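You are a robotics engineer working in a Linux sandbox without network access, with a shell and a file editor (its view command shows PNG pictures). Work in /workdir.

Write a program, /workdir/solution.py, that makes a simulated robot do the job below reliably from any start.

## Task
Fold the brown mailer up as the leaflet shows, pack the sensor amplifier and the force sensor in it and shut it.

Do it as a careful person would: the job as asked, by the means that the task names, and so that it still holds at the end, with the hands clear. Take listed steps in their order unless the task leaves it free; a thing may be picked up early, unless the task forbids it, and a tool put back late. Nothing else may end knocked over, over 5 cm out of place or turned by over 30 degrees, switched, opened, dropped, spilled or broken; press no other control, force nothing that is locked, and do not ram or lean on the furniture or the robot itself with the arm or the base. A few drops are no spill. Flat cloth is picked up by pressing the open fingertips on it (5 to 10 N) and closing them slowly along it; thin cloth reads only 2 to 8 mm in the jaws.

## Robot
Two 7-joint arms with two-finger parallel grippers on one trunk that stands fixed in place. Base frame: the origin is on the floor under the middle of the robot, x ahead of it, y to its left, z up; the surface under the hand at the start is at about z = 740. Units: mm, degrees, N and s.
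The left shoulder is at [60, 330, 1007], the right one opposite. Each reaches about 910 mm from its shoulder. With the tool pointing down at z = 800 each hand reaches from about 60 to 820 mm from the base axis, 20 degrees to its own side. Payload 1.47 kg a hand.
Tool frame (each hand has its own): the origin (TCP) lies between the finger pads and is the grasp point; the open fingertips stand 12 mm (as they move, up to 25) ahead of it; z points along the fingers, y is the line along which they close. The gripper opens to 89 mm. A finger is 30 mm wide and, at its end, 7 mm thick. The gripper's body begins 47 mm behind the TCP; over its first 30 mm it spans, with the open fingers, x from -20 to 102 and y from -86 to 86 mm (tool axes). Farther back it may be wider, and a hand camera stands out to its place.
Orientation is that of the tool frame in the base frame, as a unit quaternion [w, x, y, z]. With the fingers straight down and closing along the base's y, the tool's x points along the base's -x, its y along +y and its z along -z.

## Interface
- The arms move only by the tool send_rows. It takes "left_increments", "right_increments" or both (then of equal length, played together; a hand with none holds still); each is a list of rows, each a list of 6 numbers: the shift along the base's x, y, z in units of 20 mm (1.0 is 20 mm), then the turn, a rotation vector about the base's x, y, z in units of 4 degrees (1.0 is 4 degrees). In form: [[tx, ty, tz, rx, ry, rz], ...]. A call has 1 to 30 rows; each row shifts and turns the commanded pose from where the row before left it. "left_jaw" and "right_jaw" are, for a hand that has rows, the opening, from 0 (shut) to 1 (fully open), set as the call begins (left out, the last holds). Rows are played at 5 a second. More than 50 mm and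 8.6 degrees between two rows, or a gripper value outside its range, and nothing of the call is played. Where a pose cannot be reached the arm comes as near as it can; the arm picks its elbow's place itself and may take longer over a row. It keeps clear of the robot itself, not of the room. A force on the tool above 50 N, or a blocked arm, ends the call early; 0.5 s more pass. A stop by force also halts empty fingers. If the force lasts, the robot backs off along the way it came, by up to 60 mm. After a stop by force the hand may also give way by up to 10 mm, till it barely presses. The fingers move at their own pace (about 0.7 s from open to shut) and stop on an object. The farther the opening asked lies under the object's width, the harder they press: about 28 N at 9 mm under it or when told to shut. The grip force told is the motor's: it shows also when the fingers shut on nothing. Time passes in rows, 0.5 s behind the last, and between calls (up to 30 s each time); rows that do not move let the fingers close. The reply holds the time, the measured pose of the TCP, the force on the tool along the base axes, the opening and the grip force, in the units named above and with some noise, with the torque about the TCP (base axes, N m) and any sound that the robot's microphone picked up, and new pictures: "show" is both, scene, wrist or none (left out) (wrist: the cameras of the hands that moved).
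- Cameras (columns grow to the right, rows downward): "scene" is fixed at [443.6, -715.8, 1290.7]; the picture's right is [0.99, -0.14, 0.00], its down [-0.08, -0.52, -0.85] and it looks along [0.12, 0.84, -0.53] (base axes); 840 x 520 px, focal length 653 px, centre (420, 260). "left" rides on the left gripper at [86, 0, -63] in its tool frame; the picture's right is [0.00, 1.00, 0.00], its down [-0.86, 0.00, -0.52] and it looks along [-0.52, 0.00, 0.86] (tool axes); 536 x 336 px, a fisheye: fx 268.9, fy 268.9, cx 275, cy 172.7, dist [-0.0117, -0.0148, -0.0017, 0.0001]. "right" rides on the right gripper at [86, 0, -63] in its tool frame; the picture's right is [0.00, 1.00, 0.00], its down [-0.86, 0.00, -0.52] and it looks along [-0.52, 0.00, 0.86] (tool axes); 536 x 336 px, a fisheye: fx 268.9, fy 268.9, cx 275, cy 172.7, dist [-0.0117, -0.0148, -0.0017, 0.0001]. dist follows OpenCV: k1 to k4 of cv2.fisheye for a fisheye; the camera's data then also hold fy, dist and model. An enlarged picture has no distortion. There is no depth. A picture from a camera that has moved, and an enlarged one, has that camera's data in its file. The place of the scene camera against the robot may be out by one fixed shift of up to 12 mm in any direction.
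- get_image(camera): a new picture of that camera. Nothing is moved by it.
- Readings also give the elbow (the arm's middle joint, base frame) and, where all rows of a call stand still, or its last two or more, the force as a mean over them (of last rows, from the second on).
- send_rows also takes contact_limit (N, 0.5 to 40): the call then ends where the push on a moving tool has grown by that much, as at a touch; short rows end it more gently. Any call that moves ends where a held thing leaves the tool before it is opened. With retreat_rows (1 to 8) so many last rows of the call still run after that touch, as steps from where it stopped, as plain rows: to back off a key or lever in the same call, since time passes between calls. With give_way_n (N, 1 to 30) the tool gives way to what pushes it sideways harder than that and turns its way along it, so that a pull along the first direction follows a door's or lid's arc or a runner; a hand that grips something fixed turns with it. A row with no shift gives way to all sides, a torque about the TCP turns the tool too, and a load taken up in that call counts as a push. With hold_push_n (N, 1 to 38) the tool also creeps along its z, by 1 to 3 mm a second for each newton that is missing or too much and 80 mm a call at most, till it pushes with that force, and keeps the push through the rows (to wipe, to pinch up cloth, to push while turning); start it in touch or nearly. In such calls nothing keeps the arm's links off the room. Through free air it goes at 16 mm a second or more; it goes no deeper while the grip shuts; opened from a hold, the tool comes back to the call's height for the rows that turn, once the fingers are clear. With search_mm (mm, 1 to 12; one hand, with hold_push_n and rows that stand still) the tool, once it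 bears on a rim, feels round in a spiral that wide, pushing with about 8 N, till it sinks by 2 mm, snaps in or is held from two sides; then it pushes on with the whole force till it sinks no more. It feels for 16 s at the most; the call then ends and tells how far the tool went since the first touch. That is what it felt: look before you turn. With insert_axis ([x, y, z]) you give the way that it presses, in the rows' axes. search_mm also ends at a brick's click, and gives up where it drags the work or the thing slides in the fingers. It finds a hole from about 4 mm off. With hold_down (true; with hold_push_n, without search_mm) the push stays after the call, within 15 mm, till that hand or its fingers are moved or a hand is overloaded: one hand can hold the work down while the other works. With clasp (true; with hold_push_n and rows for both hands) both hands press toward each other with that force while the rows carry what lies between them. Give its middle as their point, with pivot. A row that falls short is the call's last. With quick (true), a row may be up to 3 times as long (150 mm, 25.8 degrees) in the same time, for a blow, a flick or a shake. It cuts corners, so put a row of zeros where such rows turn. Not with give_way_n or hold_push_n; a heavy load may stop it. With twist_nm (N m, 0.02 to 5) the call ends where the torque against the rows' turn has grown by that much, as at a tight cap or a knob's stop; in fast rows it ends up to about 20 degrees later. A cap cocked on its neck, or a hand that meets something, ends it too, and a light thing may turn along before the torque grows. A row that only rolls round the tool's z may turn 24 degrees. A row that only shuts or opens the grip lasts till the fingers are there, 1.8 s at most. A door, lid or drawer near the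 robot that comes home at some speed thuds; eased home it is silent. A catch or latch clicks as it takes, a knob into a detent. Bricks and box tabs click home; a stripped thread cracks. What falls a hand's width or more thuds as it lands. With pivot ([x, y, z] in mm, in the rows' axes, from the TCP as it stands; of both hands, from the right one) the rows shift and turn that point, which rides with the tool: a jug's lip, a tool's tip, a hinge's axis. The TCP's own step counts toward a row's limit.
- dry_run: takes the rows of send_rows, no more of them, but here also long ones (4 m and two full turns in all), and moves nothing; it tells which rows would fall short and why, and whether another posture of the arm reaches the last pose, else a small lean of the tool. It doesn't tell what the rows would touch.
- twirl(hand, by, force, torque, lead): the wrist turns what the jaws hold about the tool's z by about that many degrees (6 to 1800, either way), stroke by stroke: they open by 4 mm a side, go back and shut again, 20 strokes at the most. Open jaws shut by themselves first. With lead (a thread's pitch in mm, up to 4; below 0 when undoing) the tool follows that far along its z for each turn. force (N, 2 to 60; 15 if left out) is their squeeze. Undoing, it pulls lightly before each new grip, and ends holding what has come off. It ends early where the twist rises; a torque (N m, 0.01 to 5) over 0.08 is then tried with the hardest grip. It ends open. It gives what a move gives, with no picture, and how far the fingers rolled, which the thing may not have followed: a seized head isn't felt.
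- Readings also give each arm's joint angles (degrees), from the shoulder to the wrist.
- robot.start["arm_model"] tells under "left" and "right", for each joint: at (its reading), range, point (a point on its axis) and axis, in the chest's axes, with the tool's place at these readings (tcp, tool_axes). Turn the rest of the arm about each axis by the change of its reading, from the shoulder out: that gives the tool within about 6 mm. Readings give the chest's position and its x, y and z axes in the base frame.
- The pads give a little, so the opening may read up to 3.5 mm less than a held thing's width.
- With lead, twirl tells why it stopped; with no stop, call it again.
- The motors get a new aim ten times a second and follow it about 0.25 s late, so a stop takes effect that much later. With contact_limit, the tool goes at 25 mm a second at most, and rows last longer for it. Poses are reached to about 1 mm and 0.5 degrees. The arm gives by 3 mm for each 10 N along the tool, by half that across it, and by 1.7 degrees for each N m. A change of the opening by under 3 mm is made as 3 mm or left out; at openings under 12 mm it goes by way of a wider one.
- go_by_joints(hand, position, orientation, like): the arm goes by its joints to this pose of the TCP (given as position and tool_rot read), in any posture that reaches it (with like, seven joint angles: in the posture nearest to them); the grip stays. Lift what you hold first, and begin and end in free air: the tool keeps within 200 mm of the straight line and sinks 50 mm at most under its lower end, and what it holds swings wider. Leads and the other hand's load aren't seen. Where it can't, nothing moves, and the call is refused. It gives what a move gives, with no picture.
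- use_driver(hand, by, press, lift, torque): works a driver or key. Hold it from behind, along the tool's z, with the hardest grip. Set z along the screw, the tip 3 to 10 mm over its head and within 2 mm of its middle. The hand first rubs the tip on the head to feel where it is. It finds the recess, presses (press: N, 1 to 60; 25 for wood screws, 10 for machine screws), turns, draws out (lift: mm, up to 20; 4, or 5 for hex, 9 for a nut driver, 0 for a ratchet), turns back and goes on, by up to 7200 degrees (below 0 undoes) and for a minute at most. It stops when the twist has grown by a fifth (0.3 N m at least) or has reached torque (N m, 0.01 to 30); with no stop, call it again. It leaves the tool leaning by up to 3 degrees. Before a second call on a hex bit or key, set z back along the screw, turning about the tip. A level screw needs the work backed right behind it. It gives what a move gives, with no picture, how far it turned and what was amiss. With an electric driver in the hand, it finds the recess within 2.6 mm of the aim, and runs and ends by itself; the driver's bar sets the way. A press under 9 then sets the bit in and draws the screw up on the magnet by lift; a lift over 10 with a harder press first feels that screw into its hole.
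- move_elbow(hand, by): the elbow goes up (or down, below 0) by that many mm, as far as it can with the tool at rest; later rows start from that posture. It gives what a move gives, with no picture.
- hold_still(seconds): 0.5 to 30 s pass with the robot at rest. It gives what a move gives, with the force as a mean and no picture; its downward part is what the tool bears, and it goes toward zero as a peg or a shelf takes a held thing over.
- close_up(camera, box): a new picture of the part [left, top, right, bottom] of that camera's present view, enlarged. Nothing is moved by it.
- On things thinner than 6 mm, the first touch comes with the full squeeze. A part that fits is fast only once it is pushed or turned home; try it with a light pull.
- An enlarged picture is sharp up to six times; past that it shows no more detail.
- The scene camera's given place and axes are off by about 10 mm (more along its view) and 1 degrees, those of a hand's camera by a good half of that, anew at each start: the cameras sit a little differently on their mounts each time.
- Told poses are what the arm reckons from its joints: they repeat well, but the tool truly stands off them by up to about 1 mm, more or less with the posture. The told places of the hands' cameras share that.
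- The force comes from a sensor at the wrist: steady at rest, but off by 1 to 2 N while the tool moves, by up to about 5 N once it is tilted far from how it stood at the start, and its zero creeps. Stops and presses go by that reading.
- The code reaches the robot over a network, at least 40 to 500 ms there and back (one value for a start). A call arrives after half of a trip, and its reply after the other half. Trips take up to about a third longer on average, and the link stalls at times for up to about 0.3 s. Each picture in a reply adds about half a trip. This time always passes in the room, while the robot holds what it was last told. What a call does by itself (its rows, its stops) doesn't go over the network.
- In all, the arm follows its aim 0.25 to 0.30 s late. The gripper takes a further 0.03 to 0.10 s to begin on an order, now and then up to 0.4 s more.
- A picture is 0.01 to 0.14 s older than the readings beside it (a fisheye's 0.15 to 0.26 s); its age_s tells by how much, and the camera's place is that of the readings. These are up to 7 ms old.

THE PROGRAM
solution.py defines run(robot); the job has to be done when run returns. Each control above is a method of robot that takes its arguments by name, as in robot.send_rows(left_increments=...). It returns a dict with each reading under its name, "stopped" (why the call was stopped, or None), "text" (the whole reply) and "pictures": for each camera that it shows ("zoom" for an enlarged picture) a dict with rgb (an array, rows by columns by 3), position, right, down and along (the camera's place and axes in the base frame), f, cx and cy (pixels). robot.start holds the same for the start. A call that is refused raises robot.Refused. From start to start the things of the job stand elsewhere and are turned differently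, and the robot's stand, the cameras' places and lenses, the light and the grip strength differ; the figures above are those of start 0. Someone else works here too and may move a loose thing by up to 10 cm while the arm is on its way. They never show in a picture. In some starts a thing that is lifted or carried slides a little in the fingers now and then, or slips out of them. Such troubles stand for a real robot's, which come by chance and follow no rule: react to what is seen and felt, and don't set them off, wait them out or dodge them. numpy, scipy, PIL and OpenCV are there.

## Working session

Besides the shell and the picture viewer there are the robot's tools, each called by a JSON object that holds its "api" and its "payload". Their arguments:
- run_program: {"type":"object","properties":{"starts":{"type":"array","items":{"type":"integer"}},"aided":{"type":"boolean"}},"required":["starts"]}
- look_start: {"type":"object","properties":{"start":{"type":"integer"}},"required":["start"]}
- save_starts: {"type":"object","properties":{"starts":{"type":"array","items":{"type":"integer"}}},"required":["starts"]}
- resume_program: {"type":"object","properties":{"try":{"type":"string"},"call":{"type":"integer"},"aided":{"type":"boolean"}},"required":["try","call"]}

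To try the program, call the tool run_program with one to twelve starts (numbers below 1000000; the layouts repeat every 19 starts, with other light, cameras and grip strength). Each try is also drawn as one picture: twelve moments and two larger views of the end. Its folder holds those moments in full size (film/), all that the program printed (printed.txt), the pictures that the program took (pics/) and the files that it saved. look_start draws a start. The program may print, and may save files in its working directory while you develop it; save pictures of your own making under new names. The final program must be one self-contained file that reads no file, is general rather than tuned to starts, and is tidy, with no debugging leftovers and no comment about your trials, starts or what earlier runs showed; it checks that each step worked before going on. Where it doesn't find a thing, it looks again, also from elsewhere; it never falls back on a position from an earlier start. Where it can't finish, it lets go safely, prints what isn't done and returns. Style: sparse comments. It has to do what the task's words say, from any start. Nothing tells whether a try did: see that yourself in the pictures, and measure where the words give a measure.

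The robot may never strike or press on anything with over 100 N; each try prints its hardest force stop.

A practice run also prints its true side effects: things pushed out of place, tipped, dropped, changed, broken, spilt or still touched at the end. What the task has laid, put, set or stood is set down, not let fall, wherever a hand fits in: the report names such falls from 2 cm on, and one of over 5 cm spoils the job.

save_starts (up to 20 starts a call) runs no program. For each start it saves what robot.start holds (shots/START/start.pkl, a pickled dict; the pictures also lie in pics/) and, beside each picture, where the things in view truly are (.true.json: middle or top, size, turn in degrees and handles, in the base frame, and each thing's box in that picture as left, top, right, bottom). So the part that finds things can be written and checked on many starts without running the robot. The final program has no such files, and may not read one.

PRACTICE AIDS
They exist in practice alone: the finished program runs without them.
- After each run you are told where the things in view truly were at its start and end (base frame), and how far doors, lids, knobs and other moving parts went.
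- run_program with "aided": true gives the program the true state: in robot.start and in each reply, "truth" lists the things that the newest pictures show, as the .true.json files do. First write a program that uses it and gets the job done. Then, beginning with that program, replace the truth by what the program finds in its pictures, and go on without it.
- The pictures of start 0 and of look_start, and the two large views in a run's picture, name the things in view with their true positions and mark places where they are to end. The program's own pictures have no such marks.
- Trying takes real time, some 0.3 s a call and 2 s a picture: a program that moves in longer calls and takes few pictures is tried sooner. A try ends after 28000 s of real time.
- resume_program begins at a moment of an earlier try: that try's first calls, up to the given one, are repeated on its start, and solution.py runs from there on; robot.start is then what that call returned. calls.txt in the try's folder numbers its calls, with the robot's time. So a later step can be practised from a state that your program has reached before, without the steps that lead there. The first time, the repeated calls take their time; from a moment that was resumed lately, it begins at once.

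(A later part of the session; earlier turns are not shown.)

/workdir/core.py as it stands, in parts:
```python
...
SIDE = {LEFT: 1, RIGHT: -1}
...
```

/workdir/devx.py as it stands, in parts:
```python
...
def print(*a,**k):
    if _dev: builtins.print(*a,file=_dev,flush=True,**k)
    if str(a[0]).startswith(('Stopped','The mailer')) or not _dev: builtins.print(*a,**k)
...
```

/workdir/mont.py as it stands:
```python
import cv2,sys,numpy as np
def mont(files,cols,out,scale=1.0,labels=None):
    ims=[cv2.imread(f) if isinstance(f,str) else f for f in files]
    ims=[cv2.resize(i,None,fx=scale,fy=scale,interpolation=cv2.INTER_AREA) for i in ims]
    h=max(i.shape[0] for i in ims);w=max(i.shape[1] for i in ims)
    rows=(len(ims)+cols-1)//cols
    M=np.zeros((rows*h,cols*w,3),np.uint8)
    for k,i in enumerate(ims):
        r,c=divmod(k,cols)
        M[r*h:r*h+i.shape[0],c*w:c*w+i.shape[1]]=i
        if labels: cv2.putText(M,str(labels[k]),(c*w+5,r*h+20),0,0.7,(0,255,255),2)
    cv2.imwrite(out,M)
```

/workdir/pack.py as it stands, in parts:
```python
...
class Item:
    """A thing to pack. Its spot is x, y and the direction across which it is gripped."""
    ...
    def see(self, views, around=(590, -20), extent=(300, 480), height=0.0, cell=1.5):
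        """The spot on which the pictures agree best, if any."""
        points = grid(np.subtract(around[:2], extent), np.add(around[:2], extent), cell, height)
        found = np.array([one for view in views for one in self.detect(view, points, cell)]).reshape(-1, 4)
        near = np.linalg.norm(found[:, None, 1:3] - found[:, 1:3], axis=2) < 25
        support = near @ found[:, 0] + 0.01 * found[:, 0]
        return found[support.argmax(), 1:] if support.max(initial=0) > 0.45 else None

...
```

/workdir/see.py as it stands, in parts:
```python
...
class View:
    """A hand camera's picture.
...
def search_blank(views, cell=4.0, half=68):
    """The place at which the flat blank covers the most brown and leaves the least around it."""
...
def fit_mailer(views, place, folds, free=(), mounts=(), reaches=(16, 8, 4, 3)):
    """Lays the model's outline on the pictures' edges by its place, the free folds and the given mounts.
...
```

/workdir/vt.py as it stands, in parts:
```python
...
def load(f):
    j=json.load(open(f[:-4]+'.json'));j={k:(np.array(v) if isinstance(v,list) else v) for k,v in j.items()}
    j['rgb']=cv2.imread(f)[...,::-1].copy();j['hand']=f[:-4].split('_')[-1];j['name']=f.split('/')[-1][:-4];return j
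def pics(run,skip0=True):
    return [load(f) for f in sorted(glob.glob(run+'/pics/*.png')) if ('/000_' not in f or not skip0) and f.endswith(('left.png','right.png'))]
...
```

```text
truly, at the end (base frame, mm): brown mailer inside top [464.0, -52.0, 742.0], turned -88.0 degrees; brown mailer right wall top middle [462.0, -131.0, 799.0], turned to 87.9 degrees (shut 90.0, open 0.0); brown mailer right lid wing middle [463.0, -125.0, 775.0], turned to 89.0 degrees (shut 90.0, open 0.0); brown mailer right outer wall middle [463.0, -133.0, 770.0], turned to 89.5 degrees (shut 90.0, open 0.0); brown mailer right inner wall middle [462.0, -128.0, 771.0], turned to 91.4 degrees (shut 90.0, open 0.0); brown mailer lid middle [460.0, -52.0, 797.0], turned to 91.4 degrees (shut 90.0, open 0.0); brown mailer left wall top middle [458.0, 27.0, 799.0], turned to 94.3 degrees (shut 90.0, open 0.0); brown mailer front wall middle [414.0, -53.0, 769.0], turned to 89.1 degrees (shut 90.0, open 0.0); brown mailer tuck flap middle [416.0, -53.0, 769.0], turned to 88.2 degrees (shut 90.0, open 0.0); brown mailer back wall middle [506.0, -51.0, 770.0], turned to 91.3 degrees (shut 90.0, open 0.0); red bridge middle [478.0, 480.0, 745.0], turned -75.0 degrees; brown mailer left outer wall middle [458.0, 29.0, 770.0], turned to 89.6 degrees (shut 90.0, open 0.0); brown mailer left lid wing middle [459.0, 21.0, 775.0], turned to 89.0 degrees (shut 90.0, open 0.0); end cap middle [573.0, 450.0, 747.0], turned -90.0 degrees; brown mailer left inner wall middle [458.0, 24.0, 770.0], turned to 85.0 degrees (shut 90.0, open 0.0); drive cover middle [548.0, -479.0, 749.0], turned -115.0 degrees
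truly, parts that move: brown mailer left back ear turns from 90 (shut) to 0 (open) degrees: 0 at the start, -1 to 144.6 on the way, 89.4 at the end; brown mailer left lid wing turns from 90 (shut) to 0 (open) degrees: 0 at the start, -0.2 to 150.5 on the way, 89 at the end; brown mailer left inner wall turns from 90 (shut) to 0 (open) degrees: -0 at the start, -0 to 108.5 on the way, 85 at the end; brown mailer left wall top turns from 90 (shut) to 0 (open) degrees: -0 at the start, -0 to 103.8 on the way, 94.3 at the end; brown mailer left outer wall turns from 90 (shut) to 0 (open) degrees: -0 at the start, -2.8 to 90.4 on the way, 89.6 at the end; brown mailer back wall turns from 90 (shut) to 0 (open) degrees: -0 at the start, -0 to 91.3 on the way, 91.3 at the end; brown mailer lid turns from 90 (shut) to 0 (open) degrees: -0 at the start, -1.3 to 91.5 on the way, 91.4 at the end; brown mailer right inner wall turns from 90 (shut) to 0 (open) degrees: -0 at the start, -0 to 105.4 on the way, 91.4 at the end
The mailer is folded, packed and shut.

start 146: the program ran to its end; ended at 825 s after 464 calls; force stops 0; side effects: none; picture: runs/079_start146/film.png
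truly, at the start (base frame, mm): brown mailer middle [543.0, -50.0, 741.0], turned -55.0 degrees; sensor amplifier middle [538.0, 203.0, 748.0], turned -30.0 degrees; brown mailer inside top [547.0, -48.0, 742.0], turned -55.0 degrees; force sensor middle [700.0, -214.0, 750.0], turned -178.0 degrees; brown mailer left inner wall middle [445.0, 90.0, 741.0], turned to -0.0 degrees (shut 90.0, open 0.0); brown mailer left wall top middle [462.0, 65.0, 741.0], turned to -0.0 degrees (shut 90.0, open 0.0); brown mailer left outer wall middle [480.0, 40.0, 741.0], turned to -0.0 degrees (shut 90.0, open 0.0); brown mailer left back ear middle [547.0, 72.0, 741.0], turned to 0.0 degrees (shut 90.0, open 0.0); brown mailer left front ear middle [427.0, -12.0, 741.0], turned to -0.0 degrees (shut 90.0, open 0.0); brown mailer left lid wing middle [612.0, 112.0, 741.0], turned to 0.0 degrees (shut 90.0, open 0.0); lobed disc middle [543.0, -694.0, 745.0], turned -70.0 degrees; brass cam middle [532.0, -777.0, 751.0], turned -117.0 degrees; drive cover middle [598.0, -579.0, 749.0], turned -115.0 degrees; brown mailer back wall middle [605.0, -7.0, 741.0], turned to 0.0 degrees (shut 90.0, open 0.0); brown mailer front wall middle [482.0, -93.0, 741.0], turned to -0.0 degrees (shut 90.0, open 0.0); brown mailer lid middle [665.0, 35.0, 741.0], turned to -0.0 degrees (shut 90.0, open 0.0)
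truly, at the end (base frame, mm): brown mailer inside top [469.0, -54.0, 742.0], turned -90.0 degrees; brown mailer right wall top middle [465.0, -132.0, 799.0], turned to 88.3 degrees (shut 90.0, open 0.0); brown mailer right lid wing middle [465.0, -127.0, 775.0], turned to 89.0 degrees (shut 90.0, open 0.0); brown mailer right outer wall middle [465.0, -135.0, 770.0], turned to 89.5 degrees (shut 90.0, open 0.0); brown mailer right inner wall middle [465.0, -130.0, 771.0], turned to 91.0 degrees (shut 90.0, open 0.0); brown mailer lid middle [465.0, -54.0, 797.0], turned to 91.5 degrees (shut 90.0, open 0.0); brown mailer front wall middle [418.0, -54.0, 769.0], turned to 89.2 degrees (shut 90.0, open 0.0); brown mailer tuck flap middle [420.0, -54.0, 769.0], turned to 88.1 degrees (shut 90.0, open 0.0); brown mailer left wall top middle [465.0, 25.0, 799.0], turned to 93.8 degrees (shut 90.0, open 0.0); brown mailer back wall middle [510.0, -54.0, 770.0], turned to 91.2 degrees (shut 90.0, open 0.0); brown mailer left outer wall middle [465.0, 27.0, 770.0], turned to 89.5 degrees (shut 90.0, open 0.0); brown mailer left lid wing middle [465.0, 19.0, 775.0], turned to 89.0 degrees (shut 90.0, open 0.0); drive cover middle [598.0, -579.0, 749.0], turned -115.0 degrees
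truly, parts that move: brown mailer left inner wall turns from 90 (shut) to 0 (open) degrees: -0 at the start, -0 to 106.8 on the way, 85.4 at the end; brown mailer left wall top turns from 90 (shut) to 0 (open) degrees: -0 at the start, -0 to 103.5 on the way, 93.8 at the end; brown mailer left outer wall turns from 90 (shut) to 0 (open) degrees: -0 at the start, -3.4 to 90.4 on the way, 89.5 at the end; brown mailer left back ear turns from 90 (shut) to 0 (open) degrees: 0 at the start, -0.6 to 143.6 on the way, 89.4 at the end; brown mailer left front ear turns from 90 (shut) to 0 (open) degrees: -0 at the start, -4.8 to 143.7 on the way, 89.4 at the end; brown mailer left lid wing turns from 90 (shut) to 0 (open) degrees: 0 at the start, -0.3 to 151.1 on the way, 89 at the end; brown mailer back wall turns from 90 (shut) to 0 (open) degrees: 0 at the start, 0 to 91.3 on the way, 91.2 at the end; brown mailer front wall turns from 90 (shut) to 0 (open) degrees: -0 at the start, -33.2 to 142 on the way, 89.2 at the end
The mailer is folded, packed and shut.

start 147: the program ran to its end; ended at 705 s after 387 calls; force stops 0; side effects: none; picture: runs/079_start147/film.png
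truly, at the start (base frame, mm): brown mailer middle [519.0, 22.0, 741.0], turned -115.0 degrees; sensor amplifier middle [659.0, 177.0, 750.0], turned -135.0 degrees; brown mailer inside top [522.0, 20.0, 742.0], turned -115.0 degrees; force sensor middle [761.0, -186.0, 749.0], turned 150.0 degrees; brown mailer left front ear middle [493.0, 141.0, 741.0], turned to -0.0 degrees (shut 90.0, open 0.0); lobed disc middle [593.0, -694.0, 745.0], turned -70.0 degrees; brown mailer front wall middle [451.0, 53.0, 741.0], turned to -0.0 degrees (shut 90.0, open 0.0); brass cam middle [582.0, -777.0, 751.0], turned -117.0 degrees; brown mailer left outer wall middle [565.0, 122.0, 741.0], turned to -0.0 degrees (shut 90.0, open 0.0); brown mailer left wall top middle [578.0, 150.0, 741.0], turned to -0.0 degrees (shut 90.0, open 0.0); brown mailer left inner wall middle [591.0, 178.0, 741.0], turned to -0.0 degrees (shut 90.0, open 0.0); drive cover middle [648.0, -579.0, 749.0], turned -115.0 degrees; output flange middle [683.0, -700.0, 767.0], turned -90.0 degrees; cam bearing middle [653.0, -775.0, 745.0], turned -90.0 degrees; brown mailer right front ear middle [411.0, -37.0, 741.0], turned to -0.0 degrees (shut 90.0, open 0.0); brown mailer left back ear middle [626.0, 80.0, 741.0], turned to 0.0 degrees (shut 90.0, open 0.0)
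truly, at the end (base frame, mm): brown mailer inside top [464.0, -59.0, 742.0], turned -91.0 degrees; brown mailer right wall top middle [459.0, -137.0, 799.0], turned to 88.1 degrees (shut 90.0, open 0.0); brown mailer right lid wing middle [460.0, -131.0, 775.0], turned to 89.0 degrees (shut 90.0, open 0.0); brown mailer right outer wall middle [459.0, -140.0, 770.0], turned to 89.5 degrees (shut 90.0, open 0.0); brown mailer right inner wall middle [459.0, -134.0, 771.0], turned to 91.2 degrees (shut 90.0, open 0.0); brown mailer lid middle [460.0, -59.0, 797.0], turned to 91.5 degrees (shut 90.0, open 0.0); red bridge middle [578.0, 380.0, 745.0], turned -75.0 degrees; brown mailer front wall middle [414.0, -58.0, 769.0], turned to 89.2 degrees (shut 90.0, open 0.0); brown mailer tuck flap middle [416.0, -58.0, 769.0], turned to 88.1 degrees (shut 90.0, open 0.0); brown mailer back wall middle [506.0, -59.0, 770.0], turned to 91.2 degrees (shut 90.0, open 0.0); brown mailer left wall top middle [461.0, 20.0, 799.0], turned to 94.3 degrees (shut 90.0, open 0.0); brown mailer left outer wall middle [461.0, 22.0, 770.0], turned to 89.6 degrees (shut 90.0, open 0.0); brown mailer left lid wing middle [462.0, 14.0, 775.0], turned to 89.0 degrees (shut 90.0, open 0.0); brown mailer left inner wall middle [461.0, 17.0, 770.0], turned to 85.0 degrees (shut 90.0, open 0.0); end cap middle [673.0, 350.0, 747.0], turned -90.0 degrees; end cap middle [673.0, 405.0, 747.0], turned -90.0 degrees
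truly, parts that move: brown mailer left front ear turns from 90 (shut) to 0 (open) degrees: -0 at the start, -5.1 to 145.5 on the way, 89.4 at the end; brown mailer front wall turns from 90 (shut) to 0 (open) degrees: -0 at the start, -32.7 to 142.3 on the way, 89.2 at the end; brown mailer left outer wall turns from 90 (shut) to 0 (open) degrees: -0 at the start, -3 to 90.5 on the way, 89.6 at the end; brown mailer left wall top turns from 90 (shut) to 0 (open) degrees: -0 at the start, -0 to 103.5 on the way, 94.3 at the end; brown mailer left inner wall turns from 90 (shut) to 0 (open) degrees: -0 at the start, -0 to 106.8 on the way, 85 at the end; brown mailer right front ear turns from 90 (shut) to 0 (open) degrees: -0 at the start, -5 to 146.1 on the way, 89.4 at the end; brown mailer left back ear turns from 90 (shut) to 0 (open) degrees: 0 at the start, -0.5 to 143.8 on the way, 89.4 at the end; brown mailer right inner wall turns from 90 (shut) to 0 (open) degrees: -0 at the start, -0 to 106.4 on the way, 91.2 at the end
The mailer is folded, packed and shut.

start 148: the program ran to its end; ended at 876 s after 488 calls; force stops 0; side effects: none; picture: runs/079_start148/film.png
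truly, at the start (base frame, mm): brown mailer middle [475.0, 71.0, 741.0], turned -112.0 degrees; sensor amplifier middle [699.0, 256.0, 748.0], turned -108.0 degrees; brown mailer inside top [479.0, 70.0, 742.0], turned -112.0 degrees; force sensor middle [594.0, -208.0, 749.0], turned -155.0 degrees; brown mailer left front ear middle [443.0, 189.0, 741.0], turned to -0.0 degrees (shut 90.0, open 0.0); brown mailer left inner wall middle [538.0, 231.0, 741.0], turned to -0.0 degrees (shut 90.0, open 0.0); red bridge middle [528.0, 380.0, 745.0], turned -75.0 degrees; brown mailer left wall top middle [527.0, 202.0, 741.0], turned to -0.0 degrees (shut 90.0, open 0.0); brown mailer left outer wall middle [515.0, 173.0, 741.0], turned to -0.0 degrees (shut 90.0, open 0.0); brown mailer right lid wing middle [579.0, -71.0, 741.0], turned to 0.0 degrees (shut 90.0, open 0.0); end cap middle [623.0, 350.0, 747.0], turned -90.0 degrees; brown mailer right back ear middle [507.0, -47.0, 741.0], turned to 0.0 degrees (shut 90.0, open 0.0); brown mailer front wall middle [406.0, 98.0, 741.0], turned to 0.0 degrees (shut 90.0, open 0.0); end cap middle [623.0, 405.0, 747.0], turned -90.0 degrees; brown mailer left back ear middle [579.0, 135.0, 741.0], turned to 0.0 degrees (shut 90.0, open 0.0); brown mailer tuck flap middle [679.0, -10.0, 741.0], turned to -0.0 degrees (shut 90.0, open 0.0)
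truly, at the end (base frame, mm): brown mailer inside top [470.0, -62.0, 742.0], turned -90.0 degrees; brown mailer right wall top middle [466.0, -140.0, 799.0], turned to 87.4 degrees (shut 90.0, open 0.0); brown mailer right lid wing middle [466.0, -134.0, 775.0], turned to 89.5 degrees (shut 90.0, open 0.0); brown mailer right outer wall middle [466.0, -143.0, 770.0], turned to 89.5 degrees (shut 90.0, open 0.0); brown mailer right inner wall middle [466.0, -137.0, 771.0], turned to 91.9 degrees (shut 90.0, open 0.0); red bridge middle [528.0, 380.0, 745.0], turned -75.0 degrees; brown mailer lid middle [466.0, -62.0, 797.0], turned to 91.5 degrees (shut 90.0, open 0.0); brown mailer front wall middle [419.0, -62.0, 769.0], turned to 89.2 degrees (shut 90.0, open 0.0); brown mailer tuck flap middle [421.0, -62.0, 769.0], turned to 88.1 degrees (shut 90.0, open 0.0); brown mailer back wall middle [511.0, -61.0, 770.0], turned to 91.2 degrees (shut 90.0, open 0.0); end cap middle [623.0, 350.0, 747.0], turned -90.0 degrees; brown mailer left wall top middle [465.0, 17.0, 799.0], turned to 94.3 degrees (shut 90.0, open 0.0); brown mailer left outer wall middle [465.0, 19.0, 770.0], turned to 89.6 degrees (shut 90.0, open 0.0); brown mailer left lid wing middle [466.0, 11.0, 775.0], turned to 89.0 degrees (shut 90.0, open 0.0); drive cover middle [598.0, -579.0, 749.0], turned -115.0 degrees
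truly, parts that move: brown mailer left front ear turns from 90 (shut) to 0 (open) degrees: -0 at the start, -5.3 to 143.4 on the way, 89.4 at the end; brown mailer left inner wall turns from 90 (shut) to 0 (open) degrees: -0 at the start, -0 to 105.7 on the way, 85 at the end; brown mailer left wall top turns from 90 (shut) to 0 (open) degrees: -0 at the start, -0 to 103.6 on the way, 94.3 at the end; brown mailer left outer wall turns from 90 (shut) to 0 (open) degrees: -0 at the start, -2.7 to 90.4 on the way, 89.6 at the end; brown mailer right lid wing turns from 90 (shut) to 0 (open) degrees: 0 at the start, -0.4 to 153.1 on the way, 89.5 at the end; brown mailer right back ear turns from 90 (shut) to 0 (open) degrees: 0 at the start, 0 to 147.4 on the way, 89.4 at the end; brown mailer front wall turns from 90 (shut) to 0 (open) degrees: 0 at the start, -34.1 to 142.5 on the way, 89.2 at the end; brown mailer left back ear turns from 90 (shut) to 0 (open) degrees: 0 at the start, -1.1 to 144.5 on the way, 89.4 at the end
The mailer is folded, packed and shut.

start 149: the program ran to its end; ended at 868 s after 432 calls; force stops 0; side effects: none; picture: runs/079_start149/film.png
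truly, at the start (base frame, mm): brown mailer middle [488.0, -111.0, 741.0], turned -111.0 degrees; sensor amplifier middle [635.0, 189.0, 748.0], turned -123.0 degrees; brown mailer inside top [492.0, -112.0, 742.0], turned -111.0 degrees; force sensor middle [664.0, -219.0, 751.0], turned -12.0 degrees; brown mailer right wall top middle [437.0, -242.0, 741.0], turned to -0.0 degrees (shut 90.0, open 0.0); brown mailer right outer wall middle [448.0, -213.0, 741.0], turned to 0.0 degrees (shut 90.0, open 0.0); brown mailer right inner wall middle [426.0, -271.0, 741.0], turned to -0.0 degrees (shut 90.0, open 0.0); brown mailer right front ear middle [384.0, -176.0, 741.0], turned to 0.0 degrees (shut 90.0, open 0.0); brown mailer right back ear middle [521.0, -229.0, 741.0], turned to 0.0 degrees (shut 90.0, open 0.0); brown mailer left front ear middle [456.0, 7.0, 741.0], turned to -0.0 degrees (shut 90.0, open 0.0); brown mailer front wall middle [419.0, -84.0, 741.0], turned to -0.0 degrees (shut 90.0, open 0.0); brown mailer left inner wall middle [551.0, 49.0, 741.0], turned to -0.0 degrees (shut 90.0, open 0.0); brown mailer left wall top middle [540.0, 21.0, 741.0], turned to -0.0 degrees (shut 90.0, open 0.0); brown mailer left outer wall middle [528.0, -8.0, 741.0], turned to -0.0 degrees (shut 90.0, open 0.0); brown mailer back wall middle [558.0, -138.0, 741.0], turned to -0.0 degrees (shut 90.0, open 0.0); brown mailer right lid wing middle [593.0, -253.0, 741.0], turned to 0.0 degrees (shut 90.0, open 0.0)
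truly, at the end (base frame, mm): brown mailer inside top [468.0, -53.0, 742.0], turned -90.0 degrees; brown mailer right wall top middle [464.0, -132.0, 799.0], turned to 87.1 degrees (shut 90.0, open 0.0); brown mailer right lid wing middle [464.0, -126.0, 775.0], turned to 89.0 degrees (shut 90.0, open 0.0); brown mailer right outer wall middle [464.0, -134.0, 770.0], turned to 89.5 degrees (shut 90.0, open 0.0); brown mailer right inner wall middle [464.0, -129.0, 771.0], turned to 92.2 degrees (shut 90.0, open 0.0); brown mailer lid middle [464.0, -53.0, 797.0], turned to 91.5 degrees (shut 90.0, open 0.0); brown mailer front wall middle [418.0, -53.0, 769.0], turned to 89.2 degrees (shut 90.0, open 0.0); brown mailer left wall top middle [464.0, 25.0, 799.0], turned to 94.6 degrees (shut 90.0, open 0.0); brown mailer tuck flap middle [420.0, -53.0, 769.0], turned to 88.1 degrees (shut 90.0, open 0.0); brown mailer back wall middle [509.0, -54.0, 770.0], turned to 91.2 degrees (shut 90.0, open 0.0); brown mailer left outer wall middle [464.0, 28.0, 770.0], turned to 89.6 degrees (shut 90.0, open 0.0); brown mailer left lid wing middle [465.0, 19.0, 775.0], turned to 89.0 degrees (shut 90.0, open 0.0); brown mailer left inner wall middle [464.0, 22.0, 770.0], turned to 84.7 degrees (shut 90.0, open 0.0); drive cover middle [598.0, -579.0, 749.0], turned -115.0 degrees
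truly, parts that move: brown mailer right wall top turns from 90 (shut) to 0 (open) degrees: -0 at the start, -0 to 89.2 on the way, 87.1 at the end; brown mailer right outer wall turns from 90 (shut) to 0 (open) degrees: 0 at the start, -3.3 to 90.5 on the way, 89.5 at the end; brown mailer right inner wall turns from 90 (shut) to 0 (open) degrees: -0 at the start, -0 to 108.9 on the way, 92.2 at the end; brown mailer right front ear turns from 90 (shut) to 0 (open) degrees: 0 at the start, -4.2 to 143.7 on the way, 89.4 at the end; brown mailer right back ear turns from 90 (shut) to 0 (open) degrees: 0 at the start, 0 to 145.1 on the way, 89.4 at the end; brown mailer left front ear turns from 90 (shut) to 0 (open) degrees: -0 at the start, -4.4 to 139.5 on the way, 89.4 at the end; brown mailer front wall turns from 90 (shut) to 0 (open) degrees: -0 at the start, -33.9 to 141.5 on the way, 89.2 at the end; brown mailer left inner wall turns from 90 (shut) to 0 (open) degrees: -0 at the start, -0 to 106.3 on the way, 84.7 at the end
The mailer is folded, packed and shut.

start 150: the program ran to its end; ended at 1003 s after 450 calls; force stops 0; side effects: none; picture: runs/079_start150/film.png
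truly, at the start (base frame, mm): brown mailer middle [517.0, 63.0, 741.0], turned -96.0 degrees; sensor amplifier middle [739.0, 337.0, 748.0], turned -39.0 degrees; brown mailer inside top [521.0, 62.0, 742.0], turned -96.0 degrees; force sensor middle [666.0, -117.0, 749.0], turned 62.0 degrees; brown mailer right inner wall middle [500.0, -108.0, 741.0], turned to -0.0 degrees (shut 90.0, open 0.0); brown mailer right wall top middle [503.0, -78.0, 741.0], turned to -0.0 degrees (shut 90.0, open 0.0); brown mailer right front ear middle [435.0, -28.0, 741.0], turned to -0.0 degrees (shut 90.0, open 0.0); brown mailer right outer wall middle [506.0, -47.0, 741.0], turned to -0.0 degrees (shut 90.0, open 0.0); brown mailer right back ear middle [580.0, -42.0, 741.0], turned to 0.0 degrees (shut 90.0, open 0.0); brown mailer front wall middle [443.0, 70.0, 741.0], turned to 0.0 degrees (shut 90.0, open 0.0); brown mailer back wall middle [592.0, 55.0, 741.0], turned to -0.0 degrees (shut 90.0, open 0.0); brown mailer right lid wing middle [657.0, -45.0, 741.0], turned to 0.0 degrees (shut 90.0, open 0.0); brown mailer lid middle [665.0, 48.0, 741.0], turned to -0.0 degrees (shut 90.0, open 0.0); brown mailer left front ear middle [454.0, 168.0, 741.0], turned to -0.0 degrees (shut 90.0, open 0.0); brown mailer left outer wall middle [528.0, 172.0, 741.0], turned to -0.0 degrees (shut 90.0, open 0.0); brown mailer left back ear middle [600.0, 153.0, 741.0], turned to 0.0 degrees (shut 90.0, open 0.0)
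truly, at the end (base frame, mm): brown mailer inside top [467.0, -56.0, 742.0], turned -90.0 degrees; brown mailer right wall top middle [463.0, -135.0, 799.0], turned to 88.3 degrees (shut 90.0, open 0.0); brown mailer right lid wing middle [463.0, -129.0, 775.0], turned to 89.2 degrees (shut 90.0, open 0.0); brown mailer right outer wall middle [463.0, -137.0, 770.0], turned to 89.5 degrees (shut 90.0, open 0.0); brown mailer right inner wall middle [463.0, -132.0, 771.0], turned to 91.0 degrees (shut 90.0, open 0.0); brown mailer lid middle [463.0, -56.0, 797.0], turned to 91.5 degrees (shut 90.0, open 0.0); brown mailer front wall middle [416.0, -56.0, 769.0], turned to 89.2 degrees (shut 90.0, open 0.0); brown mailer tuck flap middle [418.0, -56.0, 769.0], turned to 88.1 degrees (shut 90.0, open 0.0); brown mailer left wall top middle [463.0, 22.0, 799.0], turned to 94.5 degrees (shut 90.0, open 0.0); brown mailer back wall middle [508.0, -56.0, 770.0], turned to 91.2 degrees (shut 90.0, open 0.0); brown mailer left outer wall middle [463.0, 25.0, 770.0], turned to 89.6 degrees (shut 90.0, open 0.0); brown mailer left lid wing middle [463.0, 17.0, 775.0], turned to 89.0 degrees (shut 90.0, open 0.0); red bridge middle [578.0, 480.0, 745.0], turned -75.0 degrees; drive cover middle [648.0, -480.0, 749.0], turned -115.0 degrees; end cap middle [673.0, 450.0, 747.0], turned -90.0 degrees; end cap middle [673.0, 505.0, 747.0], turned -90.0 degrees
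truly, parts that move: brown mailer right inner wall turns from 90 (shut) to 0 (open) degrees: -0 at the start, -0 to 106.1 on the way, 91 at the end; brown mailer right wall top turns from 90 (shut) to 0 (open) degrees: -0 at the start, -0 to 90 on the way, 88.3 at the end; brown mailer right front ear turns from 90 (shut) to 0 (open) degrees: -0 at the start, -5.3 to 144.2 on the way, 89.4 at the end; brown mailer right outer wall turns from 90 (shut) to 0 (open) degrees: -0 at the start, -3.5 to 90.4 on the way, 89.5 at the end; brown mailer right back ear turns from 90 (shut) to 0 (open) degrees: 0 at the start, 0 to 144 on the way, 89.4 at the end; brown mailer front wall turns from 90 (shut) to 0 (open) degrees: 0 at the start, -33.4 to 142.5 on the way, 89.2 at the end; brown mailer back wall turns from 90 (shut) to 0 (open) degrees: -0 at the start, -0 to 91.3 on the way, 91.2 at the end; brown mailer right lid wing turns from 90 (shut) to 0 (open) degrees: 0 at the start, -0.5 to 151 on the way, 89.2 at the end
The mailer is folded, packed and shut.

start 151: the program ran to its end; ended at 786 s after 437 calls; force stops 0; side effects: none; picture: runs/079_start151/film.png
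truly, at the start (base frame, mm): brown mailer middle [481.0, -159.0, 741.0], turned -55.0 degrees; sensor amplifier middle [522.0, 115.0, 748.0], turned 167.0 degrees; brown mailer inside top [485.0, -157.0, 742.0], turned -55.0 degrees; force sensor middle [650.0, -327.0, 749.0], turned 60.0 degrees; brown mailer left back ear middle [486.0, -37.0, 741.0], turned to 0.0 degrees (shut 90.0, open 0.0); brown mailer left inner wall middle [384.0, -18.0, 741.0], turned to -0.0 degrees (shut 90.0, open 0.0); brown mailer left lid wing middle [551.0, 3.0, 741.0], turned to 0.0 degrees (shut 90.0, open 0.0); brown mailer left wall top middle [401.0, -43.0, 741.0], turned to -0.0 degrees (shut 90.0, open 0.0); brown mailer left outer wall middle [419.0, -69.0, 741.0], turned to -0.0 degrees (shut 90.0, open 0.0); brown mailer right front ear middle [477.0, -282.0, 741.0], turned to -0.0 degrees (shut 90.0, open 0.0); brown mailer back wall middle [543.0, -117.0, 741.0], turned to -0.0 degrees (shut 90.0, open 0.0); brown mailer lid middle [604.0, -75.0, 741.0], turned to -0.0 degrees (shut 90.0, open 0.0); brown mailer left front ear middle [365.0, -120.0, 741.0], turned to -0.0 degrees (shut 90.0, open 0.0); brown mailer right wall top middle [562.0, -276.0, 741.0], turned to -0.0 degrees (shut 90.0, open 0.0); brown mailer right outer wall middle [544.0, -250.0, 741.0], turned to -0.0 degrees (shut 90.0, open 0.0); brown mailer front wall middle [420.0, -202.0, 741.0], turned to 0.0 degrees (shut 90.0, open 0.0)
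truly, at the end (base frame, mm): brown mailer inside top [474.0, -113.0, 742.0], turned -92.0 degrees; brown mailer right wall top middle [467.0, -192.0, 799.0], turned to 87.9 degrees (shut 90.0, open 0.0); brown mailer right lid wing middle [468.0, -186.0, 775.0], turned to 89.0 degrees (shut 90.0, open 0.0); brown mailer right outer wall middle [467.0, -194.0, 770.0], turned to 89.5 degrees (shut 90.0, open 0.0); brown mailer right inner wall middle [467.0, -189.0, 771.0], turned to 91.4 degrees (shut 90.0, open 0.0); brown mailer lid middle [470.0, -113.0, 797.0], turned to 91.5 degrees (shut 90.0, open 0.0); red bridge middle [478.0, 280.0, 745.0], turned -75.0 degrees; brown mailer front wall middle [423.0, -112.0, 769.0], turned to 89.2 degrees (shut 90.0, open 0.0); brown mailer tuck flap middle [425.0, -112.0, 769.0], turned to 88.1 degrees (shut 90.0, open 0.0); end cap middle [573.0, 250.0, 747.0], turned -90.0 degrees; brown mailer back wall middle [515.0, -114.0, 770.0], turned to 91.2 degrees (shut 90.0, open 0.0); end cap middle [573.0, 305.0, 747.0], turned -90.0 degrees; brown mailer left wall top middle [472.0, -34.0, 799.0], turned to 94.1 degrees (shut 90.0, open 0.0); brown mailer left lid wing middle [472.0, -40.0, 775.0], turned to 89.2 degrees (shut 90.0, open 0.0); brown mailer left inner wall middle [472.0, -37.0, 770.0], turned to 85.2 degrees (shut 90.0, open 0.0); brown mailer left front ear middle [445.0, -34.0, 768.0], turned to 89.4 degrees (shut 90.0, open 0.0)
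truly, parts that move: brown mailer left back ear turns from 90 (shut) to 0 (open) degrees: 0 at the start, -1.6 to 149.7 on the way, 89.4 at the end; brown mailer left inner wall turns from 90 (shut) to 0 (open) degrees: -0 at the start, -0 to 105.8 on the way, 85.2 at the end; brown mailer left lid wing turns from 90 (shut) to 0 (open) degrees: 0 at the start, -0.4 to 152.5 on the way, 89.2 at the end; brown mailer left wall top turns from 90 (shut) to 0 (open) degrees: -0 at the start, -0 to 103.8 on the way, 94.1 at the end; brown mailer left outer wall turns from 90 (shut) to 0 (open) degrees: -0 at the start, -2.7 to 90.4 on the way, 89.6 at the end; brown mailer right front ear turns from 90 (shut) to 0 (open) degrees: -0 at the start, -5.4 to 141.4 on the way, 89.4 at the end; brown mailer back wall turns from 90 (shut) to 0 (open) degrees: -0 at the start, -0 to 91.3 on the way, 91.2 at the end; brown mailer lid turns from 90 (shut) to 0 (open) degrees: -0 at the start, -1.7 to 91.5 on the way, 91.5 at the end
The mailer is folded, packed and shut.
```

```bash
cd /workdir; ls runs/079_start141/pics | head -30; ls runs/079_start141/pics | wc -l; head -30 runs/079_start141/calls.txt | cut -c1-150; cat vt.py; cat zm.py; cat ev.py | head -60
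```

```text
000_left.json
000_left.png
000_right.json
000_right.png
000_scene.json
000_scene.png
006_left.json
006_left.png
007_right.json
007_right.png
010_left.json
010_left.png
011_right.json
011_right.png
016_left.json
016_left.png
017_right.json
017_right.png
021_left.json
021_left.png
022_right.json
022_right.png
026_left.json
026_left.png
027_right.json
027_right.png
030_left.json
030_left.png
031_right.json
031_right.png
94
1 2.1 s go_by_joints
2 4.5 s go_by_joints
3 7.5 s send_rows
4 8.8 s hold_still
5 9.0 s get_image
6 9.3 s get_image
7 10.8 s send_rows
8 12.1 s hold_still
9 12.2 s get_image
10 12.6 s get_image
11 16.4 s send_rows
12 17.7 s hold_still
13 17.9 s get_image
14 18.2 s get_image
15 21.5 s send_rows
16 22.8 s hold_still
17 23.0 s get_image
18 23.3 s get_image
19 31.1 s send_rows
20 32.4 s hold_still
21 32.5 s get_image
22 32.9 s get_image
23 34.5 s send_rows
24 35.8 s hold_still
25 35.9 s get_image
26 36.3 s get_image
27 38.3 s send_rows
28 39.6 s hold_still
29 39.8 s get_image
30 40.2 s get_image
import json,glob,pickle,time
exec(open('core.py').read()+open('see.py').read())
np.set_printoptions(precision=2, suppress=True, linewidth=200)
from mont import mont
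def load(f):
    j=json.load(open(f[:-4]+'.json'));j={k:(np.array(v) if isinstance(v,list) else v) for k,v in j.items()}
    j['rgb']=cv2.imread(f)[...,::-1].copy();j['hand']=f[:-4].split('_')[-1];j['name']=f.split('/')[-1][:-4];return j
def pics(run,skip0=True):
    return [load(f) for f in sorted(glob.glob(run+'/pics/*.png')) if ('/000_' not in f or not skip0) and f.endswith(('left.png','right.png'))]
FIX={'front wall':(-46,0),'back wall':(46.2,0),'left outer wall':(0,80.6),'right outer wall':(0,-80.6),'lid':(104.2,0),'tuck flap':(194,0),'left wall top':(0,138.8),'right wall top':(0,-138.8),'left inner wall':(0,143.6),'right inner wall':(0,-143.6)}
def true_place(T):
    A=[(0,0)];B=[T['brown mailer']['centre'][:2]]
    for n,p in FIX.items():
        if 'brown mailer '+n in T: A.append(p);B.append(T['brown mailer '+n]['pivot'][:2])
    A=np.array(A,float);B=np.array(B,float);x=A-A.mean(0);y=B-B.mean(0)
    a=np.degrees(np.arctan2((x[:,0]*y[:,1]-x[:,1]*y[:,0]).sum(),(x*y).sum())) if len(A)>2 else (T['brown mailer']['yaw']+180)%180-90
    return np.r_[(B-A@about_z(a)[:2,:2].T).mean(0),a]
def draw(view,rim,m=None,k=2):
    im=cv2.resize(np.clip(view.rgb[...,::-1]*210,0,255).astype('u1'),None,fx=k,fy=k,interpolation=cv2.INTER_CUBIC)
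    for p in view.project(rim[:,0]): cv2.circle(im,tuple(int(x) for x in (p+.5)*k),1,(255,0,0),-1)
    if m:
        for p in m[2]: cv2.circle(im,tuple(int(x) for x in (p+.5)*k),1,(0,0,255),-1)
    return im
import sys,glob
from mont import *
d=sorted(glob.glob('runs/*'))[-1] if len(sys.argv)<2 or sys.argv[1]=='-' else glob.glob('runs/%03d*'%int(sys.argv[1]))[0]
f=[x for x in sorted(glob.glob(d+'/pics/*.png')) if '/000_' not in x]
if len(sys.argv)>4: f=eval('f[%s]'%sys.argv[4]) if ':' in sys.argv[4] else [f[int(i)] for i in sys.argv[4].split(',')]
cols=int(sys.argv[2]) if len(sys.argv)>2 else 3
sc=float(sys.argv[3]) if len(sys.argv)>3 else 0.6
mont(f,cols,'v/a.png',sc,[x.split('/')[-1][:-4] for x in f]);print(d,len(f))
from vt import *
import sys
def entries(run):
    L=[json.loads(l) for l in open(run+'/log.txt')];P=pics(run)
    C=[l.split() for l in open(run+'/calls.txt') if l[0].isdigit()]
    I=[int(c[0]) for c in C if c[-1]=='get_image'];at=dict(zip(I,P))
    for l in L:
        n=l['n'];l['pics']=[at[k] for k in (n-1,n) if k in at];l['last8']=[at[k] for k in I if k<=n][-8:]
        l['true']=np.array(l['true'])
    return L
def calib(L,mode):
    l=[l for l in L if not l['folds'] and len(l['pics'])==2][-1]
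    M={h:np.zeros(7) for h in SIDE};V=[View(p,M[p['hand']]) for p in l['last8']]
    pl,_,q=fit_mailer(V,np.array(l['place']),{},mounts=list(M.values()))
    if mode==1: M={v.picture['hand']:v.mount+v.pose_error for v in V[4:6]}
    return M,pl-l['true'],V
if __name__=='__main__':
  for run in sys.argv[1:]:
    run=glob.glob('runs/'+run)[0];L=entries(run)
    for mode in (0,1):
        M,e,V=calib(L,mode);E={h:[] for h in SIDE};A={}
        for l in L:
            A.update({k:v for k,v in l['angles'].items()})
            if np.isnan(l['true'][0]) or 'back' not in l['folds'] or len(l['pics'])!=1 or 'right outer' in l['folds']: continue
            p=l['pics'][0];v=View(p,M[p['hand']]);f={k:x for k,x in A.items() if k in PANELS}
            pl,fo,q=fit_mailer([v],np.array(l['place']),f,('back','lid'),reaches=(6,3,3))
            E[p['hand']].append(np.r_[pl-l['true'],fo['back']-f['back']])
        print(run[5:],mode,'flat',e,*[(h[0],np.mean(x,0)) for h,x in E.items() if x])
    print('      own',*[v.pose_error[:6] for v in V[4:6]])
```

```bash
cd /workdir && cat > t15.py <<'E'
from vt import *
import sys
exec(open('pack.py').read().split('class Packer')[0])
run=sys.argv[1]
P=pics(run);M={h:np.zeros(7) for h in SIDE}
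items=Item("sensor amplifier", amplifiers, 42, 41, 55), Item("force sensor", force_sensors, 50, 25, 30)
k=0
for n in (8,10,12,14):
    if k+n>len(P): break
    V=[View(p,M[p['hand']]) for p in P[k:k+n]];k+=n
    place=search_blank(V[:-4]);pl,_,q=fit_mailer(V,place,{},mounts=list(M.values()))
    print(place,pl,q,[i.see(V) for i in items]);print(M)
mont(sorted(f for f in glob.glob(run+'/pics/*.png') if '/000_' not in f)[:8],4,'v/a.png',0.8)
E
python3 t15.py runs/079_start141
```

```text
[ 436. -118.   20.] [ 436.49 -110.77   20.92] 0.0 [array([501.35, 165.7 ,  18.43]), array([ 615.5, -254. ,    0. ])]
{'left': array([-0.31,  0.89, -0.74,  4.23, -0.99, 15.33,  0.13]), 'right': array([ 0.34,  0.03, -0.27,  6.92, -0.05, -0.63, -0.11])}
[ 432. -110.   20.] [ 436.44 -111.06   20.96] 0.0 [array([501.42, 165.48,  18.43]), array([ 615.5, -254. ,    0. ])]
{'left': array([-0.83,  1.24, -0.12,  2.85, -3.49,  7.47,  0.43]), 'right': array([ 0.33,  0.05, -0.29,  6.9 ,  0.16, -0.61, -0.09])}
[ 432. -110.   20.] [ 436.33 -110.87   20.97] 0.0 [array([501.14, 165.97,  16.7 ]), array([ 615.5, -254. ,    0. ])]
{'left': array([-0.42,  1.  , -0.29,  6.06,  0.6 , 14.82,  0.11]), 'right': array([ 0.33,  0.06, -0.3 ,  7.17,  0.05, -0.63, -0.09])}
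[ 432. -110.   20.] [ 436.24 -111.14   21.07] 0.0 [array([500.3 , 165.85,  18.43]), array([ 615.5, -254. ,    0. ])]
{'left': array([-1.05,  1.02,  0.26,  3.21, -3.22,  8.97,  0.35]), 'right': array([ 0.33,  0.08, -0.38,  6.94,  0.22, -0.96, -0.06])}
```

View /workdir/v/a.png

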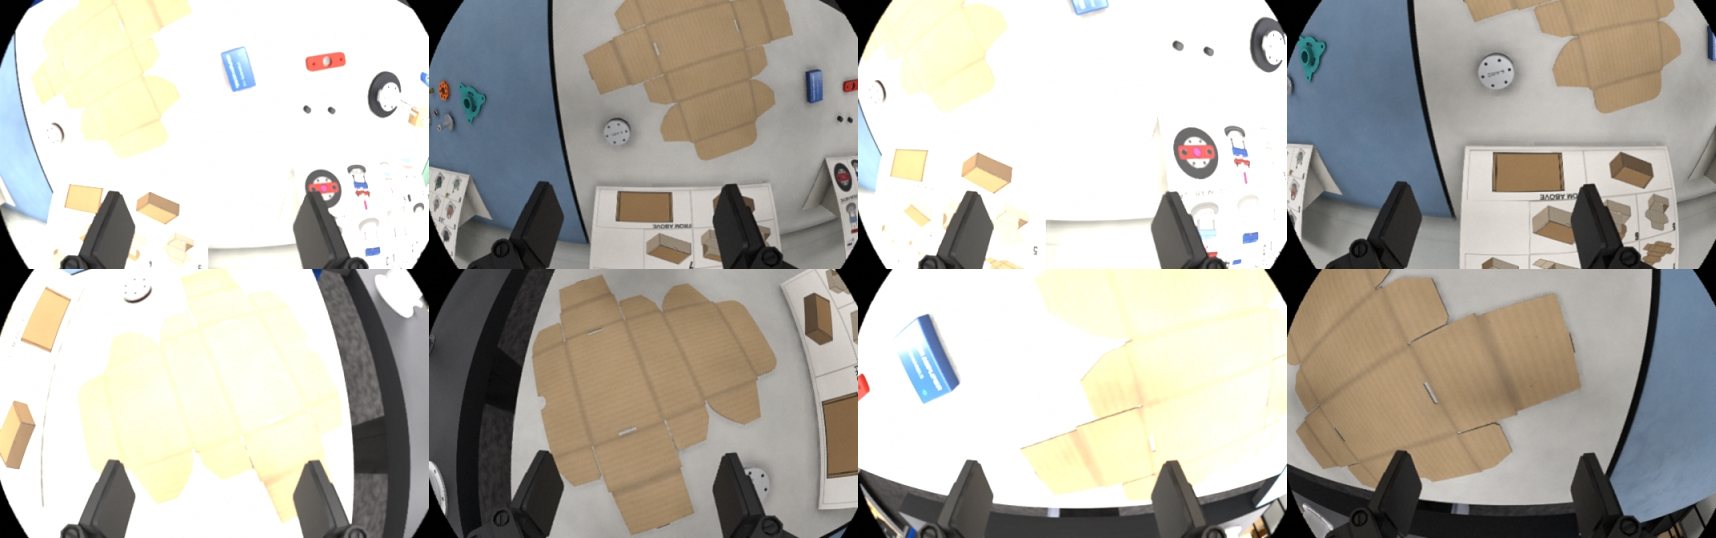

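```bash
cd /workdir && cat > t16.py <<'E'
import glob,cv2,numpy as np,sys
rows=[]
seen=set()
for d in sorted(glob.glob('runs/*_start*'))+sorted(glob.glob('shots/*')):
    s=d.split('start')[-1].split('/')[-1]
    if s in seen: continue
    fs=[glob.glob(d+'/pics/*0_%s.png'%h) for h in('left','right')]
    fs=[sorted(f) for f in fs]
    if not all(fs): continue
    seen.add(s)
    for h,f in zip('LR',fs):
        im=cv2.imread(f[0])[...,::-1].astype(float)[20:200,100:440]
        mn=im.min(2);t=np.median(im[mn>=np.percentile(mn,75)],0)
        br=(im[...,0]-im[...,2])/(im.sum(2)+25);c=im[(br>br[mn>=np.percentile(mn,75)].mean()+0.04)&(im[...,1]>.6*im[...,0])&(im.sum(2)>120)]
        rows.append((t.mean(),s,h,t,np.median(c,0) if len(c)>200 else None,(mn>=250).mean()))
rows.sort(key=lambda r:r[0])
print(len(rows))
for r in rows[:8]+rows[len(rows)//2:len(rows)//2+1]+rows[-16:]: print(r[1],r[2],r[3],r[4],'%.2f'%r[5])
print(np.histogram([r[0] for r in rows],np.arange(60,270,15)))
E
python3 t16.py
```

```text
184
33 R [ 95. 112. 124.] [75. 74. 71.] 0.00
117 R [101. 119. 136.] [83. 81. 81.] 0.00
3 R [103. 121. 139.] [80. 79. 79.] 0.00
109 R [115. 135. 151.] [99. 97. 93.] 0.00
147 R [115. 136. 154.] [93. 91. 88.] 0.00
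145 R [115. 136. 155.] [113. 107.  89.] 0.00
14 R [113. 137. 158.] [94. 94. 93.] 0.00
6 R [116. 137. 155.] [66. 67. 68.] 0.00
110 L [190. 187. 185.] [160. 135. 107.] 0.00
121 L [222. 224. 220.] [181. 149. 110.] 0.00
106 L [233. 226. 208.] None 0.00
131 L [227. 227. 216.] None 0.00
108 R [223. 228. 222.] [198. 175. 138.] 0.00
36 R [234. 231. 220.] [218. 186. 142.] 0.00
135 L [229. 233. 224.] None 0.00
102 L [233. 237. 225.] [196. 172. 130.] 0.00
108 L [242. 235. 228.] [199. 166. 129.] 0.00
60 L [252. 242. 214.] [210. 173. 120.] 0.00
149 L [251. 237. 226.] [204. 165. 124.] 0.00
48 L [251. 244. 224.] [208. 173. 124.] 0.00
143 R [253. 244. 226.] [232. 192. 143.] 0.00
115 L [255. 252. 225.] [214. 176. 124.] 0.00
36 L [255. 254. 242.] None 0.00
15 L [255. 255. 250.] [228. 193. 149.] 0.13
141 L [255. 255. 255.] [255. 255. 217.] 0.57
(array([ 0,  0,  0,  2,  2,  8, 15, 41, 49, 33, 22,  7,  5]), array([ 60,  75,  90, 105, 120, 135, 150, 165, 180, 195, 210, 225, 240,
       255]))
```

{"api": "save_starts", "payload": {"starts": [141,2001,2002,2003,2004,2005,2006,2007,2008,2009,2010,2011,2012,2013,2014,2015,2016,2017,2018,2019]}}

```text
shots/141: start.pkl, pics/000_scene.true.json, pics/000_right.true.json, pics/000_left.true.json
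shots/2001: start.pkl, pics/000_scene.true.json, pics/000_right.true.json, pics/000_left.true.json
shots/2002: start.pkl, pics/000_scene.true.json, pics/000_right.true.json, pics/000_left.true.json
shots/2003: start.pkl, pics/000_scene.true.json, pics/000_right.true.json, pics/000_left.true.json
shots/2004: start.pkl, pics/000_scene.true.json, pics/000_right.true.json, pics/000_left.true.json
shots/2005: start.pkl, pics/000_scene.true.json, pics/000_right.true.json, pics/000_left.true.json
shots/2006: start.pkl, pics/000_scene.true.json, pics/000_right.true.json, pics/000_left.true.json
shots/2007: start.pkl, pics/000_scene.true.json, pics/000_right.true.json, pics/000_left.true.json
shots/2008: start.pkl, pics/000_scene.true.json, pics/000_right.true.json, pics/000_left.true.json
shots/2009: start.pkl, pics/000_scene.true.json, pics/000_right.true.json, pics/000_left.true.json
shots/2010: start.pkl, pics/000_scene.true.json, pics/000_right.true.json, pics/000_left.true.json
shots/2011: start.pkl, pics/000_scene.true.json, pics/000_right.true.json, pics/000_left.true.json
shots/2012: start.pkl, pics/000_scene.true.json, pics/000_right.true.json, pics/000_left.true.json
shots/2013: start.pkl, pics/000_scene.true.json, pics/000_right.true.json, pics/000_left.true.json
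shots/2014: start.pkl, pics/000_scene.true.json, pics/000_right.true.json, pics/000_left.true.json
shots/2015: start.pkl, pics/000_scene.true.json, pics/000_right.true.json, pics/000_left.true.json
shots/2016: start.pkl, pics/000_scene.true.json, pics/000_right.true.json, pics/000_left.true.json
shots/2017: start.pkl, pics/000_scene.true.json, pics/000_right.true.json, pics/000_left.true.json
shots/2018: start.pkl, pics/000_scene.true.json, pics/000_right.true.json, pics/000_left.true.json
shots/2019: start.pkl, pics/000_scene.true.json, pics/000_right.true.json, pics/000_left.true.json
```

```bash
cd /workdir && python3 t16.py | tail -19 && python3 - <<'E'
from mont import *
import glob
fs=[f for s in [141]+list(range(2001,2020)) for f in (glob.glob('shots/%d/pics/000_left.png'%s)+glob.glob('shots/%d/pics/000_right.png'%s))]
mont(fs,8,'v/a.png',0.4,[f.split('/')[1] for f in fs])
E
python3 -c "
import pickle;d=pickle.load(open('/workdir/shots/141/start.pkl','rb'));print({k:v for k,v in d['pictures']['left'].items() if k!='rgb'})"
```

```text
132 R [188. 188. 186.] [173. 149. 117.] 0.00
2010 L [231. 233. 219.] None 0.00
36 R [234. 231. 220.] [218. 186. 142.] 0.00
135 L [229. 233. 224.] None 0.00
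2014 L [228. 230. 228.] [189. 165. 131.] 0.00
102 L [233. 237. 225.] [196. 172. 130.] 0.00
108 L [242. 235. 228.] [199. 166. 129.] 0.00
60 L [252. 242. 214.] [210. 173. 120.] 0.00
149 L [251. 237. 226.] [204. 165. 124.] 0.00
48 L [251. 244. 224.] [208. 173. 124.] 0.00
2006 R [237. 242. 240.] [224. 198. 159.] 0.00
143 R [253. 244. 226.] [232. 192. 143.] 0.00
115 L [255. 252. 225.] [214. 176. 124.] 0.00
2019 L [252. 250. 246.] None 0.10
36 L [255. 254. 242.] None 0.00
15 L [255. 255. 250.] [228. 193. 149.] 0.13
141 L [255. 255. 255.] [255. 255. 217.] 0.57
(array([ 0,  0,  0,  2,  2, 10, 18, 51, 60, 40, 23, 10,  6]), array([ 60,  75,  90, 105, 120, 135, 150, 165, 180, 195, 210, 225, 240,
       255]))
{'position': array([ 299.2,   77.6, 1137.8]), 'right': array([-0.0033,  1.    ,  0.0019]), 'down': array([0.8561, 0.0019, 0.5169]), 'along': array([ 0.5169,  0.0032, -0.8561]), 'f': 268.9, 'cx': 275.0, 'cy': 172.7, 'fy': 268.9, 'dist': array([-0.0117, -0.0148, -0.0017,  0.0001]), 'model': 'fisheye', 'age_s': 0.171}
```

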